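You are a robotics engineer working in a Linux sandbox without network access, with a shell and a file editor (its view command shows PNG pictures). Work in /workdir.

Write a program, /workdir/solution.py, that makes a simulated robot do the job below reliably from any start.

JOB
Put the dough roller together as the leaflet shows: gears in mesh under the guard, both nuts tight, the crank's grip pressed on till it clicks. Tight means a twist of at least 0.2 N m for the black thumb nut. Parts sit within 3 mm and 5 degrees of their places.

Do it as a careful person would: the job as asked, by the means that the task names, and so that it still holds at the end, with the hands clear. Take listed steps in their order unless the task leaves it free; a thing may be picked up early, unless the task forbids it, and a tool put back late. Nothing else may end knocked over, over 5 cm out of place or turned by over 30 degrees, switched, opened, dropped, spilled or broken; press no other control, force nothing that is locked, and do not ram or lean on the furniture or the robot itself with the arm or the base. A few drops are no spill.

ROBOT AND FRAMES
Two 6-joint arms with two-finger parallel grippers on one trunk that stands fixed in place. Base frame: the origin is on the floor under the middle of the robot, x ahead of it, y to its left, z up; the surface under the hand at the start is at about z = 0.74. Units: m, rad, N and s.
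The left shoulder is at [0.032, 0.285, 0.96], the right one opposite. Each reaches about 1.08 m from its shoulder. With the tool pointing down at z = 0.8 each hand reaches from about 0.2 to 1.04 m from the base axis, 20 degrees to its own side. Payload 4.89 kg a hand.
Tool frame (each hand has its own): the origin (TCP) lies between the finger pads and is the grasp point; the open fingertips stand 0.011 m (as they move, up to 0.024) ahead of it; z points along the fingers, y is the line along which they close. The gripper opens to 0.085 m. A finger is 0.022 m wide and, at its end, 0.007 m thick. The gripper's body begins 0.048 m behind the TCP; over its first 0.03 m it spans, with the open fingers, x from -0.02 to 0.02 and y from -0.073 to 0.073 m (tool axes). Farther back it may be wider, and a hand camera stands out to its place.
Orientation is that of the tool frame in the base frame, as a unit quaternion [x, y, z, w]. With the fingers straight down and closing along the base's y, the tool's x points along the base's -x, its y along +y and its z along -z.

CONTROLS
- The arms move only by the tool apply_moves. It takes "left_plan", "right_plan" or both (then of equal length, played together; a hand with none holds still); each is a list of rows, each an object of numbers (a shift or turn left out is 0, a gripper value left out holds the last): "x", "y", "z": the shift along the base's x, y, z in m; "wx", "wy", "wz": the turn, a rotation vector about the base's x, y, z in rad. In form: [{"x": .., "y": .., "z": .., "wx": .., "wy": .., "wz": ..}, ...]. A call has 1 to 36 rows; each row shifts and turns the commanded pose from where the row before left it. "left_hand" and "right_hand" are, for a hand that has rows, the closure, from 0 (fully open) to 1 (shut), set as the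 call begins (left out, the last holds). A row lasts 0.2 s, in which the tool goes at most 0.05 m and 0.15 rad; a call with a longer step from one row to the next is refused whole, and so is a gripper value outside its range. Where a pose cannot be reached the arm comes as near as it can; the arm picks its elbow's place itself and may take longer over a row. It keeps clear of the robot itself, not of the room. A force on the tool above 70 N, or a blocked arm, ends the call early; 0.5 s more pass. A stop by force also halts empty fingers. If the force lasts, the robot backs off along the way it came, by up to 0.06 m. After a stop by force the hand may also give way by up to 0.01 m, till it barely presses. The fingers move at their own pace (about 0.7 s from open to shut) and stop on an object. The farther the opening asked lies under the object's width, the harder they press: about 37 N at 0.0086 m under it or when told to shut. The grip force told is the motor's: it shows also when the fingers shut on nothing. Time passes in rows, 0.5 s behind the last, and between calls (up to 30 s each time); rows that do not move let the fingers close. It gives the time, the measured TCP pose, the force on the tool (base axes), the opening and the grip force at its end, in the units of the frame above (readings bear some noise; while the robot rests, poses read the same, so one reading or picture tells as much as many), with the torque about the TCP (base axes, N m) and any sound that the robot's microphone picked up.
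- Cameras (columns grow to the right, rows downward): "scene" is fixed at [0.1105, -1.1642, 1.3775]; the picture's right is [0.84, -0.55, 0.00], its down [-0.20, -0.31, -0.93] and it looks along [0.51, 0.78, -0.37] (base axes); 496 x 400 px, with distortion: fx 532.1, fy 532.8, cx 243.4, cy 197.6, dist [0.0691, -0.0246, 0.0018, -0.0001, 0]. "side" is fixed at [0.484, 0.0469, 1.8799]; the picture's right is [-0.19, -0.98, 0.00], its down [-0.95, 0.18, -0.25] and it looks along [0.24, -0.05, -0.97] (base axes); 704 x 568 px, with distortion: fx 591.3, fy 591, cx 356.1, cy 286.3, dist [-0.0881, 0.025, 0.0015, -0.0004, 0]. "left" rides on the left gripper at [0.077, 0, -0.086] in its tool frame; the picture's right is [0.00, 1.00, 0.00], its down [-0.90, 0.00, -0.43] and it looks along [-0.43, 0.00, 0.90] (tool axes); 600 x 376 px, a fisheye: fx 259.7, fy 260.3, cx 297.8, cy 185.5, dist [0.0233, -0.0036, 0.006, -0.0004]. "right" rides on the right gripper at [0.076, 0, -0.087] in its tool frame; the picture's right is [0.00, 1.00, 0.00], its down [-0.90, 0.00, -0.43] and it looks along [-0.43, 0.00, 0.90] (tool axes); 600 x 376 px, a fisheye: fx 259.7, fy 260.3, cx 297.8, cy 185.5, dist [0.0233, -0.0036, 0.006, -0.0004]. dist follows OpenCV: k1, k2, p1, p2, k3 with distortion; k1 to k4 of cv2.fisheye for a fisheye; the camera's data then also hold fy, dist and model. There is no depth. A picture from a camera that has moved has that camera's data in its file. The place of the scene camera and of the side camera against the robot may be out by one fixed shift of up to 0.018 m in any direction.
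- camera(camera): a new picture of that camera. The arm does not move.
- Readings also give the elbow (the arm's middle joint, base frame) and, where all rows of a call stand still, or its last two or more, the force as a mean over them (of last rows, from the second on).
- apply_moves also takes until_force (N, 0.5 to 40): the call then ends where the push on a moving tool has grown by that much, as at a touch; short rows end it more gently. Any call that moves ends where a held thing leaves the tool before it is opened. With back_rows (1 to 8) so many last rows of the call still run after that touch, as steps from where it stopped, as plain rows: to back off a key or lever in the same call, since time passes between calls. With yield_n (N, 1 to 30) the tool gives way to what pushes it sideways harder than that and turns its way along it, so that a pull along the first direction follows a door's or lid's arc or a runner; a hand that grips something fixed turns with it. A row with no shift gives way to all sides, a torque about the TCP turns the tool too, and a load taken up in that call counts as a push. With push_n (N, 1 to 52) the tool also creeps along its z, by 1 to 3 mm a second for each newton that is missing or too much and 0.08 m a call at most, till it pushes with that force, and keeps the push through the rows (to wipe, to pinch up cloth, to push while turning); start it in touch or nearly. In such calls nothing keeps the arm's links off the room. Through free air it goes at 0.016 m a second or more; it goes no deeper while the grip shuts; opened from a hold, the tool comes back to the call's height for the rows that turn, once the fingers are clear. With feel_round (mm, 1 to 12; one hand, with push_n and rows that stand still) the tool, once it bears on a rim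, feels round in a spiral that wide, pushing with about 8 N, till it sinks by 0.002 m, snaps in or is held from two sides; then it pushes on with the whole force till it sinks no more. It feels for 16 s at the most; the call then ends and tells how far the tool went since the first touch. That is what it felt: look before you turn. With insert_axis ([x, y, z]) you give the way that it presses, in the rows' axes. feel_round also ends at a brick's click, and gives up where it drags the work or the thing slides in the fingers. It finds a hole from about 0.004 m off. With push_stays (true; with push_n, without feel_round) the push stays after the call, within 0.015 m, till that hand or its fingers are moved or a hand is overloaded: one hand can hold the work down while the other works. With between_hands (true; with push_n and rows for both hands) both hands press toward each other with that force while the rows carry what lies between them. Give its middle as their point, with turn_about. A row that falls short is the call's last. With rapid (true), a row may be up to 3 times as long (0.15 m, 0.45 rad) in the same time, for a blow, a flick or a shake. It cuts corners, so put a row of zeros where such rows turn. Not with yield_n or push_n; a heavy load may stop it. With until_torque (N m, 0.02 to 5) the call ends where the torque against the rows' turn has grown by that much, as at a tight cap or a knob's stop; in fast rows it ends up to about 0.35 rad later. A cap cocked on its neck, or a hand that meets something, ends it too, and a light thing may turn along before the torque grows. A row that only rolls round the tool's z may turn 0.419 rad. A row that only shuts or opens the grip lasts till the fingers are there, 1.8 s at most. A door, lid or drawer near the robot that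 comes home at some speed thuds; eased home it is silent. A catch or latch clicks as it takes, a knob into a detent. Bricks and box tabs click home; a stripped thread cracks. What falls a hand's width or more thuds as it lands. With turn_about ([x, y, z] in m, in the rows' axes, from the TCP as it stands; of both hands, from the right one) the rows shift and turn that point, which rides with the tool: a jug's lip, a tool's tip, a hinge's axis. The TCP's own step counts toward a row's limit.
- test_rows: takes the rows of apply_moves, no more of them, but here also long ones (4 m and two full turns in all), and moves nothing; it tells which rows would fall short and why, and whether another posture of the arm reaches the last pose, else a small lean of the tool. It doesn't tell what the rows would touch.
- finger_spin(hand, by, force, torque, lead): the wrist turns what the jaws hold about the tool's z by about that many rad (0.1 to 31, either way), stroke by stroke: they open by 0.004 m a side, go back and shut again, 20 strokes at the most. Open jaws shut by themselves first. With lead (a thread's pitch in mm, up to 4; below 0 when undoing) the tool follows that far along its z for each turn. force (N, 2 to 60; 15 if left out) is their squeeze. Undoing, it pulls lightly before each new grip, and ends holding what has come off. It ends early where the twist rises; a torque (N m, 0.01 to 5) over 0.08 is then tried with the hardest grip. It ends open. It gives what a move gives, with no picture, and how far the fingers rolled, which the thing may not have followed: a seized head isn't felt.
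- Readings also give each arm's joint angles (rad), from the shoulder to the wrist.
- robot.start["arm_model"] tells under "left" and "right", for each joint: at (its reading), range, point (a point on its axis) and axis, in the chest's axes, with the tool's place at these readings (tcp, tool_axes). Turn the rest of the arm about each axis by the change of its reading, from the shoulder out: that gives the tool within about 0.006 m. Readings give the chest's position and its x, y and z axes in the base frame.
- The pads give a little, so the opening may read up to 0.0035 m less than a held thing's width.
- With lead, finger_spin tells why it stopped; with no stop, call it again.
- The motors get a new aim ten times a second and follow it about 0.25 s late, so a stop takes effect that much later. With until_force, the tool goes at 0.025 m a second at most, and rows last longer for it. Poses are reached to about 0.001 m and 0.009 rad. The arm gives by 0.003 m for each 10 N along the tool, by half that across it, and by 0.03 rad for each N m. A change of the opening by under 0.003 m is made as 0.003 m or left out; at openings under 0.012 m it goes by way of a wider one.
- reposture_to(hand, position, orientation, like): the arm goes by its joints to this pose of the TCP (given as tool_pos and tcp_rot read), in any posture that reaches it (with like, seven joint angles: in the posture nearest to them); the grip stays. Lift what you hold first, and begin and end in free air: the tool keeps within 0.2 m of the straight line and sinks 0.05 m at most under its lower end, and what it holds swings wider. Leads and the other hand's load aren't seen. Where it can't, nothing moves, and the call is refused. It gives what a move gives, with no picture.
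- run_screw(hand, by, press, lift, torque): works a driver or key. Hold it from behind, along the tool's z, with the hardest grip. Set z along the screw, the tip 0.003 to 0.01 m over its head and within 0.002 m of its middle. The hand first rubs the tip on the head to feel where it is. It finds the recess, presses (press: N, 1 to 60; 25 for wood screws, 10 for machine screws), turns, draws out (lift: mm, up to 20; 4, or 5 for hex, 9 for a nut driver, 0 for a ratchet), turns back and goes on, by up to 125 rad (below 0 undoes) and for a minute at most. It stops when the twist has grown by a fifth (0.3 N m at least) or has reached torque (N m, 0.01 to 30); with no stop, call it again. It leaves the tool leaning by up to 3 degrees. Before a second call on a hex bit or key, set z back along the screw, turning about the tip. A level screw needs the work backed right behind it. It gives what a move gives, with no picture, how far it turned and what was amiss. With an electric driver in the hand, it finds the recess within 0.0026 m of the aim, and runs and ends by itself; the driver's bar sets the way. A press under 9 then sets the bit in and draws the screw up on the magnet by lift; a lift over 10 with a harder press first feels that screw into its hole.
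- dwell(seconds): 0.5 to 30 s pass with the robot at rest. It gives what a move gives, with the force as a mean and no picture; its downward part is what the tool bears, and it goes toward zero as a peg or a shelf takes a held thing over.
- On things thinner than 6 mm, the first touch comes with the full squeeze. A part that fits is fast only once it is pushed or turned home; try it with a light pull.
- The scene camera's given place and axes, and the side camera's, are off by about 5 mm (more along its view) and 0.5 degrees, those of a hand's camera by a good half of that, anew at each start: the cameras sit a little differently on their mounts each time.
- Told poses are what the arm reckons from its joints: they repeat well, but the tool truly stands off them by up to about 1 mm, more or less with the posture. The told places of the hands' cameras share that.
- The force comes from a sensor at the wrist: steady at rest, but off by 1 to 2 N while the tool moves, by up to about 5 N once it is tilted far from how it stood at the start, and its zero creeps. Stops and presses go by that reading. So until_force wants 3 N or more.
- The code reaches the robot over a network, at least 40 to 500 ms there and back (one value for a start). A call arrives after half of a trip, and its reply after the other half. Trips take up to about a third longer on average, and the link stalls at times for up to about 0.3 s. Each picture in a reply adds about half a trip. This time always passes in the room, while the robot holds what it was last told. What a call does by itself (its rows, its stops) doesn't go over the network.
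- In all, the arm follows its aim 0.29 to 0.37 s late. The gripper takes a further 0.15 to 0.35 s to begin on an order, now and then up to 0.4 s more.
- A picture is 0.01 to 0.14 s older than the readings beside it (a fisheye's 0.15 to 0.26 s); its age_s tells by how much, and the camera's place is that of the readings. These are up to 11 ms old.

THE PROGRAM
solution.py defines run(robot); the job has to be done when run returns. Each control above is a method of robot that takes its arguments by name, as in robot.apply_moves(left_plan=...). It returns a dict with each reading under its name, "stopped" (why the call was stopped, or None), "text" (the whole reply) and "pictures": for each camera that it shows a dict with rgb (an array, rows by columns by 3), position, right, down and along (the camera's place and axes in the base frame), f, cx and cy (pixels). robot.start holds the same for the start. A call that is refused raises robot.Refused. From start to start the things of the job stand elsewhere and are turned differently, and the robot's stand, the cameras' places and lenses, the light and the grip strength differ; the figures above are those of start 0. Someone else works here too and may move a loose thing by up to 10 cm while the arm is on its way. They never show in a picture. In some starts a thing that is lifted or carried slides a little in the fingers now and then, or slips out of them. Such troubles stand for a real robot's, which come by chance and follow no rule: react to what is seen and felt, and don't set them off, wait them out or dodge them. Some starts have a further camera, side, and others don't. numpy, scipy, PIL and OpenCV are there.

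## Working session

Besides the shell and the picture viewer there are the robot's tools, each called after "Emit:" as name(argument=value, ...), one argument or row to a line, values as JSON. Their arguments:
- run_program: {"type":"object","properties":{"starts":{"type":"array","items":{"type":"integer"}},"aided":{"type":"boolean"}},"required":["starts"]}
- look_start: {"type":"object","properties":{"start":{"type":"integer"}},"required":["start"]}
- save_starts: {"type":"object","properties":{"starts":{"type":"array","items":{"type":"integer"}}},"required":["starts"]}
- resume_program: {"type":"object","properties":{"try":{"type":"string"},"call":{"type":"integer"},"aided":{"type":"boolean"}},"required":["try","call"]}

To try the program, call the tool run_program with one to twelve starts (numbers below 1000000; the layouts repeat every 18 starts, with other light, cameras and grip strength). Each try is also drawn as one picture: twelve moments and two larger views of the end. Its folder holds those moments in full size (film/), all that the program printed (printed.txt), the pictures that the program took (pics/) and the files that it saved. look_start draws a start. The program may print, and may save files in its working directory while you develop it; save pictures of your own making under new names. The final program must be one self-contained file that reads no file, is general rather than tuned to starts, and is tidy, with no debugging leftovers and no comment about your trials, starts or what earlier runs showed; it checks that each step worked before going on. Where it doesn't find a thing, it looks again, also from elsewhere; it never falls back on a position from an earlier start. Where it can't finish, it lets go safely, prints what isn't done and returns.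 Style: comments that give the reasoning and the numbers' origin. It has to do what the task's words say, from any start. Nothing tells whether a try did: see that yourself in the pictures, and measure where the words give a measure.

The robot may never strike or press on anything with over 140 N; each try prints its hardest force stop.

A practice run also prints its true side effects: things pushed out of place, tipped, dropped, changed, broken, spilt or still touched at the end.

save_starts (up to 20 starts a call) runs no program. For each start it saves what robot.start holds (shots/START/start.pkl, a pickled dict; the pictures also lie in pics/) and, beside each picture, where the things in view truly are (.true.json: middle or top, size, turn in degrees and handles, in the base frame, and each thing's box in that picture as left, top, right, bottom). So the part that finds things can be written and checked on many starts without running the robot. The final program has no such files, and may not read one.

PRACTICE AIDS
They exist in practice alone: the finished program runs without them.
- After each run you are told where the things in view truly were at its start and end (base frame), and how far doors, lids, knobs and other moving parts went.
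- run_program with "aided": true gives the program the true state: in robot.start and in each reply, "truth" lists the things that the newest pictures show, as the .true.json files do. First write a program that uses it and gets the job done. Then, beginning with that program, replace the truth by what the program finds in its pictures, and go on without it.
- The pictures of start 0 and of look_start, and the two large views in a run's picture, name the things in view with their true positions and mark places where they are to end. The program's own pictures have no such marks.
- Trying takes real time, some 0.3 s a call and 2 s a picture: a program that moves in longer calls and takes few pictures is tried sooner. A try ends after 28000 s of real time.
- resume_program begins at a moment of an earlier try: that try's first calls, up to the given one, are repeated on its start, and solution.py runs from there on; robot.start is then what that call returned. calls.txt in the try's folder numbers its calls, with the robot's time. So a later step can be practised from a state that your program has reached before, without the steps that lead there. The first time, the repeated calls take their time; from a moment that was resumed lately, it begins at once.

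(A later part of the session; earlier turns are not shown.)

```bash
cd /workdir && ls && ls src dev && wc -l src/* && cat dev/build.sh && cat dev/debug.py
```

```text
dev
pics
runs
shots
solution.py
src
start0
dev:
build.sh
c0.py
cal8.pkl
cam.py
col.py
core.py
debug.py
det.py
dry.py
dry_a.txt
dry_b.txt
e1.py
ed.py
exp1.py
exp2.py
explore.py
fit1.pkl
fit1.py
fit2.pkl
fit2.py
kin0.py
lg.sh
lib0.py
lv.py
m.png
m2.png
m3.png
mock.py
ortho.py
plan.py
pm.py
rv.py
sh.py
side0.png
side1.png
side2.png
src_017
src_old
st0.pkl
st17.pkl
st3.pkl
survey_run.py
t.py
t1.py
tri.py
truth.py
x1.py
x2.py

src:
a_base.py
b_shape.py
c_grip.py
d_view.py
e_parts.py
f_kinds.py
g_kin.py
h_arms.py
i_find.py
j_world.py
k_mover.py
l_plan.py
m_eyes.py
n_hands.py
o_places.py
p_site.py
q_job.py
   108 src/a_base.py
   148 src/b_shape.py
    32 src/c_grip.py
   199 src/d_view.py
   131 src/e_parts.py
   132 src/f_kinds.py
   172 src/g_kin.py
    94 src/h_arms.py
   243 src/i_find.py
   119 src/j_world.py
   191 src/k_mover.py
   111 src/l_plan.py
   290 src/m_eyes.py
   173 src/n_hands.py
   120 src/o_places.py
   169 src/p_site.py
   299 src/q_job.py
  2731 total
#!/bin/sh
# build.sh            final program;  build.sh -d [state.pkl] [more files]   with the harness
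cd /workdir
if [ "$1" = "-d" ]; then shift; cat src/*.py dev/debug.py > solution.py
  case "$1" in *.pkl) echo "RESUME = '$(realpath $1)'" >> solution.py; shift;; esac
  for f in "$@"; do cat $f >> solution.py; done
else cat src/*.py "$@" | grep -v "#DBG" > solution.py; fi
python3 -m py_compile solution.py && rm -rf __pycache__


# ---- development harness ----
import pickle, time, os, traceback
np.set_printoptions(precision=2, suppress=True, linewidth=200)
_LOG = open('log.txt', 'w'); _N = [0]; _J = []
def L(*a):
    print(f'[{_N[0]}]', *a, file=_LOG); _LOG.flush()
def _tw(A, B, axes=np.eye(3)):
    t = twist_between(A, B); return f'{t[:3] @ axes * 1e3} {np.degrees(t[3:] @ axes)}'
def _overlay(v, items, target=None, span=None, N=420, others=(), gamma=.75):
    eye = v.camera[:3, 3]
    if target is None: target = apply(items[0][1], items[0][0].middle)
    if span is None: span = max(items[0][0].radius * 2.3, .07)
    d = unit(target - eye); up = -v.camera[:3, 1]
    r = unit(np.cross(d, up)); dn = np.cross(d, r); g = (np.arange(N) - N / 2 + .5) * span / N
    uv = v.project(target + g[None, :, None] * r + g[:, None, None] * dn).astype(np.float32)
    im = cv2.remap(v.rgb, uv[..., 0], uv[..., 1], cv2.INTER_CUBIC); im = np.ascontiguousarray((255 * (im / 255.) ** gamma).astype(np.uint8)[..., ::-1])
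    for k, (sh, T) in enumerate(items):
        P, _ = v.visible_edges(sh, T, [o for o in list(items) + list(others) if o[1] is not T]); Y = apply(T, P) - eye
        s = np.linalg.norm(target - eye) / np.maximum(Y @ d, 1e-3); q = np.c_[(Y @ r) * s, (Y @ dn) * s] * N / span + N / 2 - .5
        for x in q[(np.abs(q) < 2 * N).all(1)]: cv2.circle(im, tuple(int(a) for a in x * 16), 15, [(0, 255, 0), (255, 0, 255)][min(k, 1)], -1, cv2.LINE_AA, 4)
    return im
def _shot(tag, v, thing):
    W = _J[0].world
    im = _overlay(v, [(thing.kind.shape, thing.pose), (W.frame.kind.shape, W.frame.pose)][:1 + (thing is not W.frame)], others=W.items(thing, W.frame))
    cv2.putText(im, f'{v.n} {tag}', (5, 18), 0, .6, (0, 255, 255), 2); cv2.imwrite(f'o_{v.n:03d}_{tag}.jpg', im)
class _Proxy:
    def __init__(s, robot): s.r = robot; s.Refused = robot.Refused; s.start = robot.start
    def __getattr__(s, name):
        f = getattr(s.r, name)
        def g(**k):
            try: r = f(**k)
            except s.Refused as e:
                L('REFUSED', name, e); raise
            _N[0] += 1
            if name != 'camera':
                hs = [h for h in HANDS if h + '_plan' in k or k.get('hand') == h]
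                opts = {a: b for a, b in k.items() if not a.endswith('_plan')}
                if opts or r['stopped'] or r.get('heard'):
                    L('   .', name[:5], len(k.get(hs[0] + '_plan', ())) if hs else '', opts, f"t={r['clock']}", *[f"F{np.array(r[h + '_wrist_force'])} M{np.array(r[h + '_moment'])} w{r[h + '_grip_width']*1e3:.1f}" for h in hs], (r['stopped'] or '')[:160], r.get('heard') or '')
                if name != 'apply_moves' or 'push_n' in k: L('   TEXT', [x for x in r['text'].split('\n') if x[:4] not in ('left', 'righ', 'ches', 'cloc')])
            return r
        return g
def _wrap(cls, name):
    def deco(w):
        f = getattr(cls, name); setattr(cls, name, lambda *a, **k: w(f, *a, **k))
    return deco
_Q = [0, 0]; _judge = judge
def judge(*a):
    _Q[:] = _judge(*a); return tuple(_Q)
_refine = refine
def refine(*a, **k):
    T, q = _refine(*a, **k); _Q[0] = q; return T, q
@_wrap(Arms, 'look')
def _(f, s, hand, known):
    v = f(s, hand, known); v.n = _N[0]
    pickle.dump((hand, v.tool, v.opening, _state()), open(f'v_{v.n:03d}.pkl', 'wb'))
    return v
@_wrap(Arms, 'settle')
def _(f, s, hand, goal, *a, **k):
    n = _N[0]; r = f(s, hand, goal, *a, **k); L('  settle', _N[0] - n, _tw(goal, s.tool(hand))); return r
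@_wrap(Eyes, 'measure')
def _(f, s, thing, views, off, *a):
    T = thing.pose; r = f(s, thing, views, off, *a); L('  measure', thing.kind.name, [v.n for v in views], r, f'q{_Q[0]/thing.kind.clarity:.2f}', _tw(T, thing.pose)); _shot('m', views[-1], thing); return r
@_wrap(Eyes, 'locate_frame')
def _(f, s, view, *a):
    T = s.world.frame.pose
    try: return f(s, view, *a)
    finally: L('  frame', f'q{_Q[0]/s.world.frame.kind.clarity:.2f}', _tw(T, s.world.frame.pose, T[:3, :3]))
@_wrap(Eyes, 'locate_held')
def _(f, s, hand, view, *a):
    thing, T = s.mover.loads[hand]
    try: return f(s, hand, view, *a)
    finally:
        m = shift(*thing.kind.shape.middle); L('  held', f'q{_Q[0]/thing.kind.clarity:.2f}', _tw(T @ m, s.mover.loads[hand][1] @ m)); _shot('h', view, thing)
@_wrap(Eyes, 'locate_fitted')
def _(f, s, thing, view, seats):
    views = [view]; T = s.world.frame.pose @ seats[0]; q = f(s, thing, view, seats); L('  fitted', thing.kind.name, f'q{q/thing.kind.clarity:.2f}', _tw(T, thing.pose, s.world.frame.pose[:3, :3]), 'seat', (inverse(s.world.frame.pose) @ thing.pose)[:3, 3] * 1e3); _shot('f', views[-1], thing); return q
@_wrap(Eyes, 'crank_roll')
def _(f, *a):
    r = f(*a); L('  crank roll', round(r, 1)); return r
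@_wrap(Eyes, 'hexagon_roll')
def _(f, *a):
    r = f(*a); L('  hexagon roll', round(r, 1)); return r
@_wrap(Eyes, 'find_again')
def _(f, s, thing):
    L('FIND AGAIN', thing.kind.name); T = thing.pose; r = f(s, thing); L('  found', _tw(T, thing.pose)); return r
@_wrap(Eyes, 'take_stock')
def _(f, s, *a):
    f(s, *a)
    for t in s.world.things: L('STOCK', t.kind.name, t.middle * 1e3, f'q{t.quality/t.kind.clarity:.2f}')
@_wrap(Handler, 'grab')
def _(f, s, hand, thing, grasp, width, play, *a, **k):
    t = thing.pose @ grasp; L(' grab', hand, thing.kind.name, f'lean{np.degrees(np.arccos(-t[2, 2] * .99999)):.0f} w{width*1e3:.1f} play{play*1e3:.0f}', apply(grasp, EZ * finger_lead(width)) * 1e3); return f(s, hand, thing, grasp, width, play, *a, **k)
@_wrap(Handler, 'set_down')
def _(f, s, hand, stop):
    L(' set_down', hand, stop.pose[:3, 3] * 1e3); return f(s, hand, stop)
@_wrap(Siting, 'choose')
def _(f, s):
    t = time.process_time(); site = f(s); L('SITE', 'stay' if site is None else _tw(s.world.frame.pose, site), f'cpu{time.process_time()-t:.0f}'); return site
@_wrap(Job, 'persist')
def _(f, s, step, *a):
    def logged(*a):
        pickle.dump(_state(), open(f's_{_N[0]:03d}.pkl', 'wb'))
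        L('STEP', step.__name__, getattr(a[0], 'name', '') if a else '', f"t={s.arms.reading['clock']} cpu{time.process_time():.0f}")
        try: return step(*a)
        except Setback as e:
            L('SETBACK', str(e)[:200], '<', ' '.join(x.name for x in traceback.extract_tb(e.__traceback__) if x.name not in ('_', '<lambda>', 'logged')), '>'); _S.append(str(e)[:50]); raise
    if RESUME and a and a[0].filled and s.fast(a[0]): return
    return f(s, logged, *a)
_S = []
def _state():
    J = _J[0]; W = J.world; ix = W.things.index
    return dict(things=[(t.kind.name, t.pose, t.seat, t.fallen) for t in W.things], mounts=dict(J.arms.mounts), told=J.arms.told_mounts, bounds=W.bounds, aim=dict(J.arms.aim),
                places=[(ix(p.thing) if p.thing in W.things else None, p.seat) for p in J.places], loads={h: l and (ix(l[0]), l[1]) for h, l in J.mover.loads.items()}, grasps=dict(J.handler.grasps), tight=[J.places.index(p) for p in J.tight_nuts], sounds=list(J.arms.sounds))
def _restore(J, st):
    W = J.world; K = {k.name: k for k in vars(J.kinds).values() if isinstance(k, Kind)}; W.unseen = []; W.things = []
    for n, T, seat, fallen in st['things']:
        t = Thing(K[n], T); t.seat, t.fallen = seat, fallen; W.things.append(t)
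    J.arms.mounts.update(st['mounts']); J.arms.told_mounts = st['told']; W.bounds = st['bounds']; J.arms.aim.update(st['aim']); J.handler.grasps.update(st['grasps'])
    for p, (i, seat) in zip(J.places, st['places']): p.thing, p.seat = None if i is None else W.things[i], seat
    J.tight_nuts = [J.places[k] for k in st.get('tight', (8, 9))]; J.arms.sounds = st.get('sounds', [])
    for h, l in st['loads'].items(): J.mover.loads[h] = l and (W.things[l[0]], l[1])
@_wrap(Job, '__init__')
def _(f, s, robot):
    f(s, robot); _J[:] = [s]
    if RESUME:
        _restore(s, pickle.load(open(RESUME, 'rb'))); _N[0] = int(RESUME.split('_')[-1][:-4]); s.prepare = lambda: None
        if s.world.fitted: Siting.arrange = lambda s: None
_run = run
def run(robot):
    try: _run(_Proxy(robot))
    except Exception:
        L(traceback.format_exc()); print(traceback.format_exc()[-600:])
    J = _J[0]; L('END', f"t={J.arms.reading['clock']} cpu{time.process_time():.0f}", J.arms.sounds); pickle.dump(_state(), open(f's_{_N[0]:03d}.pkl', 'wb'))
    print('calls', _N[0], 'setbacks', _S)
RESUME = None
```

```bash
cd /workdir && cat src/a_* src/b_* src/c_*
```

```text
"""Puts the dough roller together in the order of its leaflet.

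The hands' cameras do all the seeing. A survey finds the parts by their outlines and colours, and
pictures of the frame from many sides measure how each camera sits on its hand. From then on each
part is measured just before it is taken, and again in the hand, in one picture with the place it
goes to, so that the errors of arm and camera cancel. Every fit is felt going in and looked at
afterwards; a part that was moved, slid or fell is looked for anew and taken again.
"""

import contextlib
import functools
import itertools

import cv2
import numpy as np
from scipy import ndimage
from scipy.spatial import ConvexHull
from scipy.spatial.transform import Rotation

MM = 0.001
EX, EY, EZ = np.eye(3)
HANDS = ("left", "right")
OTHER = {"left": "right", "right": "left"}
# The height of the table's top, from the robot's description.
FLOOR = 0.74


class Setback(Exception):
    """A step went wrong in a way that a fresh look and another attempt may mend."""


# ---------------------------------------------------------------------------------------------
# Poses: 4 x 4 matrices, in metres. Where it says so, a function takes stacks of them as well.
# ---------------------------------------------------------------------------------------------

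def unit(v):
    v = np.asarray(v, float)
    return v / (np.linalg.norm(v, axis=-1, keepdims=True) + 1e-12)


def pose(rotation=None, position=(0, 0, 0)):
    T = np.eye(4)
    if rotation is not None:
        T[:3, :3] = rotation
    T[:3, 3] = position
    return T


def shift(x=0.0, y=0.0, z=0.0):
    return pose(None, (x, y, z))


def turn(axis, degrees):
    return pose(cv2.Rodrigues(np.radians(degrees) * np.asarray(axis, float))[0])


def inverse(T):
    return pose(T[:3, :3].T, -T[:3, :3].T @ T[:3, 3])


def apply(T, points):
    return np.asarray(points, float) @ T[:3, :3].T + T[:3, 3]


def moved(T, by):
    """T, or a stack, shifted in the outer axes."""
    T = T.copy()
    T[..., :3, 3] += by
    return T


def twisted(T, twist):
    """T shifted by twist[:3] and turned about its own origin by twist[3:], in the outer axes."""
    return pose(cv2.Rodrigues(np.array(twist[3:], float))[0] @ T[:3, :3], T[:3, 3] + twist[:3])


def twist_between(A, B):
    return np.r_[B[:3, 3] - A[:3, 3], Rotation.from_matrix(B[:3, :3] @ A[:3, :3].T).as_rotvec()]


def gap_between(A, B):
    """Distance (m) and angle (degrees) between two poses."""
    twist = twist_between(A, B)
    return np.linalg.norm(twist[:3]), np.degrees(np.linalg.norm(twist[3:]))


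def line_between(A, B, step, swing=0.14):
    """Evenly spaced poses after A up to B, at most step (m) and swing (rad) apart."""
    twist = twist_between(A, B)
    count = int(max(np.linalg.norm(twist[:3]) / step, np.linalg.norm(twist[3:]) / swing)) + 1
    return [twisted(A, twist * (k + 1) / count) for k in range(count)]


def axes_from(z, y):
    """The rotation with this z axis whose y axis lies nearest to the given one."""
    z = unit(z)
    x = unit(np.cross(y, z))
    return np.stack([x, np.cross(z, x), z], 1)


def levelled(T):
    """T turned by the least angle that makes its z axis point straight up."""
    return twisted(T, np.r_[0, 0, 0, np.cross(T[:3, 2], EZ)])


def grounded(T):
    """T levelled, and with its origin on the table."""
    return moved(levelled(T), (FLOOR - T[2, 3]) * EZ)


# ---------------------------------------------------------------------------------------------
# Shapes: unions of convex solids. They are given in mm and kept in metres.
# ---------------------------------------------------------------------------------------------

def along_axis(u, v, w, axis):
    """Points from section coordinates (u, v) and a run w along the axis 'x', 'y' or 'z'."""
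    u, v, w = np.broadcast_arrays(u, v, w)
    return np.stack({"x": (w, u, v), "y": (u, w, v), "z": (u, v, w)}[axis], -1) * MM


class Solid:
    """A convex body with its straight edges, its round edges and, if turned, its mantle."""

    def __init__(self, corners, lines=(), rings=(), mantle=None):
        self.corners, self.lines, self.rings, self.mantle = corners, lines, rings, mantle
        planes = ConvexHull(corners).equations
        self.planes = planes[np.unique(planes.round(5) + 0.0, axis=0, return_index=True)[1]]


def prism(section, start, end, axis="z"):
    u, v = np.array(section, float).T
    low, high = along_axis(u, v, start, axis), along_axis(u, v, end, axis)
    before, after = unit(low - np.roll(low, 1, 0)), unit(np.roll(low, -1, 0) - low)
    sharp = (before * after).sum(1) < 0.8
    lines = [*zip(low, np.roll(low, 1, 0)), *zip(high, np.roll(high, 1, 0)),
             *zip(low[sharp], high[sharp])]
    return Solid(np.r_[low, high], lines)


def box(x0, x1, y0, y1, z0, z1):
    return prism([(x0, y0), (x1, y0), (x1, y1), (x0, y1)], z0, z1)


def rounded(x0, x1, y0, y1, radius):
    corners = [(x1 - radius, y1 - radius), (x0 + radius, y1 - radius),
               (x0 + radius, y0 + radius), (x1 - radius, y0 + radius)]
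    return [(x + radius * np.cos(a), y + radius * np.sin(a))
            for k, (x, y) in enumerate(corners) for a in np.radians(90 * k + np.arange(4) * 30)]


def ring(radius, at, centre=(0, 0), axis="z"):
    return along_axis(*centre, at, axis), np.eye(3)["xyz".index(axis)], radius * MM


def lathe(profile, centre=(0, 0), axis="z", creases=(0, -1)):
    """A convex turned body from (run, radius) pairs; creases tells which of them show as edges."""
    run, radius = np.array(profile, float).T
    angle = np.arange(12)[:, None] * np.pi / 6
    corners = along_axis(centre[0] + radius * np.cos(angle), centre[1] + radius * np.sin(angle),
                         run, axis).reshape(-1, 3)
    rings = [ring(r, w, centre, axis) for w, r in profile]
    return Solid(corners, (), [rings[k] for k in creases], rings)


def stack_planes(solids):
    """All planes as one array (solid, face, 4), padded with planes that hold everything."""
    planes = np.zeros((len(solids), max(len(s.planes) for s in solids), 4))
    planes[..., 3] = -10.0
    for row, solid in zip(planes, solids):
        row[:len(solid.planes)] = solid.planes
    return planes


class Shape:
    """Solids, plus sample points on the edges and mantles that a camera can make out."""

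    def __init__(self, solids, holes=(), step=2.0):
        self.solids, self.planes = solids, stack_planes(solids)
        self.corners = np.concatenate([s.corners for s in solids])
        self.low, self.high = self.corners.min(0), self.corners.max(0)
        self.middle = (self.low + self.high) / 2
        self.radius = np.linalg.norm(self.corners - self.middle, axis=1).max()
        self.boxes = [((s.corners.min(0) + s.corners.max(0)) / 2, np.ptp(s.corners, axis=0) / 2) for s in solids]
        self.step = step * MM
        self._sample_edges(holes)
        self._sample_mantles()

    def _spread(self, length):
        count = max(1, int(length / self.step + 0.4))
        return (np.arange(count)[:, None] + 0.5) / count

    def _ring_samples(self, centre, axis, radius):
        u, v = np.roll(axis, 1), np.roll(axis, 2)
        angle = 2 * np.pi * self._spread(max(2 * np.pi * radius, 12 * self.step))
        return np.c_[centre + radius * (np.cos(angle) * u + np.sin(angle) * v),
                     np.cos(angle) * v - np.sin(angle) * u]

    def _sample_edges(self, holes):
        straight = [np.zeros((0, 6))]
        for a, b in (line for s in self.solids for line in s.lines):
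            points = a + (b - a) * self._spread(np.linalg.norm(b - a))
            straight.append(np.c_[points, np.tile(unit(b - a), (len(points), 1))])
        straight = np.concatenate(straight)
        # An edge that lies in a flat face of the union, or inside it, does not show.
        u = unit(np.cross(straight[:, 3:], (0.31, 0.52, 0.8)))
        v = np.cross(straight[:, 3:], u)
        filled = sum(self.distance(straight[:, :3] + 0.2 * MM * (np.cos(a) * u + np.sin(a) * v)) < 0
                     for a in np.arange(16) * np.pi / 8)
        rings = [r for s in self.solids for r in s.rings] + list(holes)
        self.edges = np.concatenate([straight[(filled != 8) & (filled < 14)]]
                                    + [self._ring_samples(*r) for r in rings])

    def _sample_mantles(self):
        rows = [np.zeros((0, 8))]
        for mantle in (s.mantle for s in self.solids if s.mantle):
            for (a, axis, ra), (b, _, rb) in zip(mantle, mantle[1:]):
                run = (b - a) @ axis
                t = self._spread(abs(run))
                rows.append(np.c_[a + (b - a) * t, np.tile(axis, (len(t), 1)), ra + (rb - ra) * t,
                                  np.full(len(t), (rb - ra) / run)])
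        self.mantles = np.concatenate(rows)

    def distance(self, points):
        """Distance to the nearest face plane: exact before a face, too small beside a corner."""
        flat = self.planes.reshape(-1, 4)
        heights = (flat[:, :3] @ points.T + flat[:, 3:]).reshape(*self.planes.shape[:2], -1)
        return heights.max(1).min(0)

    def outline(self, eye):
        """Points and tangents of all edges, and of the mantles' outlines as seen from eye."""
        centre, axis, radius, slope = np.split(self.mantles, [3, 6, 7], 1)
        run = ((eye - centre) * axis).sum(1, keepdims=True)
        across = eye - centre - run * axis
        cosine = (radius + slope * run) / (np.linalg.norm(across, axis=1, keepdims=True) + 1e-9)
        real = np.abs(cosine[:, 0]) < 0.98
        u = unit(across)
        v = np.cross(axis, u) * np.sqrt(np.maximum(0, 1 - cosine ** 2))
        rows = [np.c_[centre + radius * out, unit(axis + slope * out)][real]
                for out in (cosine * u + v, cosine * u - v)]
        return np.split(np.concatenate([self.edges] + rows), 2, 1)

    def hides(self, eye, points, grow=-0.15 * MM):
        """Whether the line from eye to each point passes through the shape, grown by so much."""
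        hidden = np.zeros(len(points), bool)
        sight = points - eye
        nearest = np.clip(sight @ (self.middle - eye) / (sight ** 2).sum(1), 0, 1)
        close = np.linalg.norm(eye + nearest[:, None] * sight - self.middle, axis=1) < self.radius + 0.005
        if close.any():
            flat = self.planes.reshape(-1, 4).astype(np.float32)
            rate = flat[:, :3] @ sight[close].T.astype(np.float32) + np.float32(1e-12)
            meet = -(flat[:, :3] @ eye + flat[:, 3] - grow).astype(np.float32)[:, None] / rate
            size = (*self.planes.shape[:2], -1)
            enter = np.where(rate < 0, meet, 0).reshape(size).max(1)
            leave = np.where(rate > 0, meet, 1).reshape(size).min(1)
            hidden[close] = (np.maximum(enter, 0) < np.minimum(leave, 1)).any(0)
        return hidden


def finger_lead(opening):
    """How far the fingertips stand ahead of the TCP. The fingers swing on 57.5 mm links, which
    gives the 11 mm (open) to 24 mm (nearly shut) of the robot's description."""
    return (np.sqrt(57.5 ** 2 - (opening / MM / 2 - 5.5) ** 2) - 33.0) * MM


def link(a, b, radius, half_width):
    a, b = np.array(a, float), np.array(b, float)
    run = unit(b - a) * radius
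    side = np.array([-run[1], run[0]])
    return prism([a - run + side, b + run + side, b + run - side, a - run - side], -half_width, half_width, "x")


_GRIPPERS = {}


def gripper_shape(opening):
    """The gripper in its tool frame, as it hides things from its own camera."""
    key = int(round(opening / (0.5 * MM)))
    if key not in _GRIPPERS:
        inner, tip = key / 4, finger_lead(key * 0.5 * MM) / MM
        solids = [box(-30, 30, -38, 38, -140, -66)]
        for s in (1, -1):
            solids += [box(-11, 11, s * inner, s * (inner + 7.5), tip - 37.5, tip),
                       link((s * (inner + 8), tip - 24), (s * (inner + 8), tip - 44), 6, 8),
                       link((s * (inner + 8), tip - 44), (s * (inner + 25.5), tip - 51), 6.5, 14),
                       link((s * 13, -77.5), (s * (inner + 7.5), tip - 44.5), 6, 19.5),
                       link((s * (55 + inner / 6), -64 - inner * 0.56), (s * (inner + 25.5), tip - 51), 6, 14)]
        _GRIPPERS[key] = Shape(solids, step=6)
    return _GRIPPERS[key]
```

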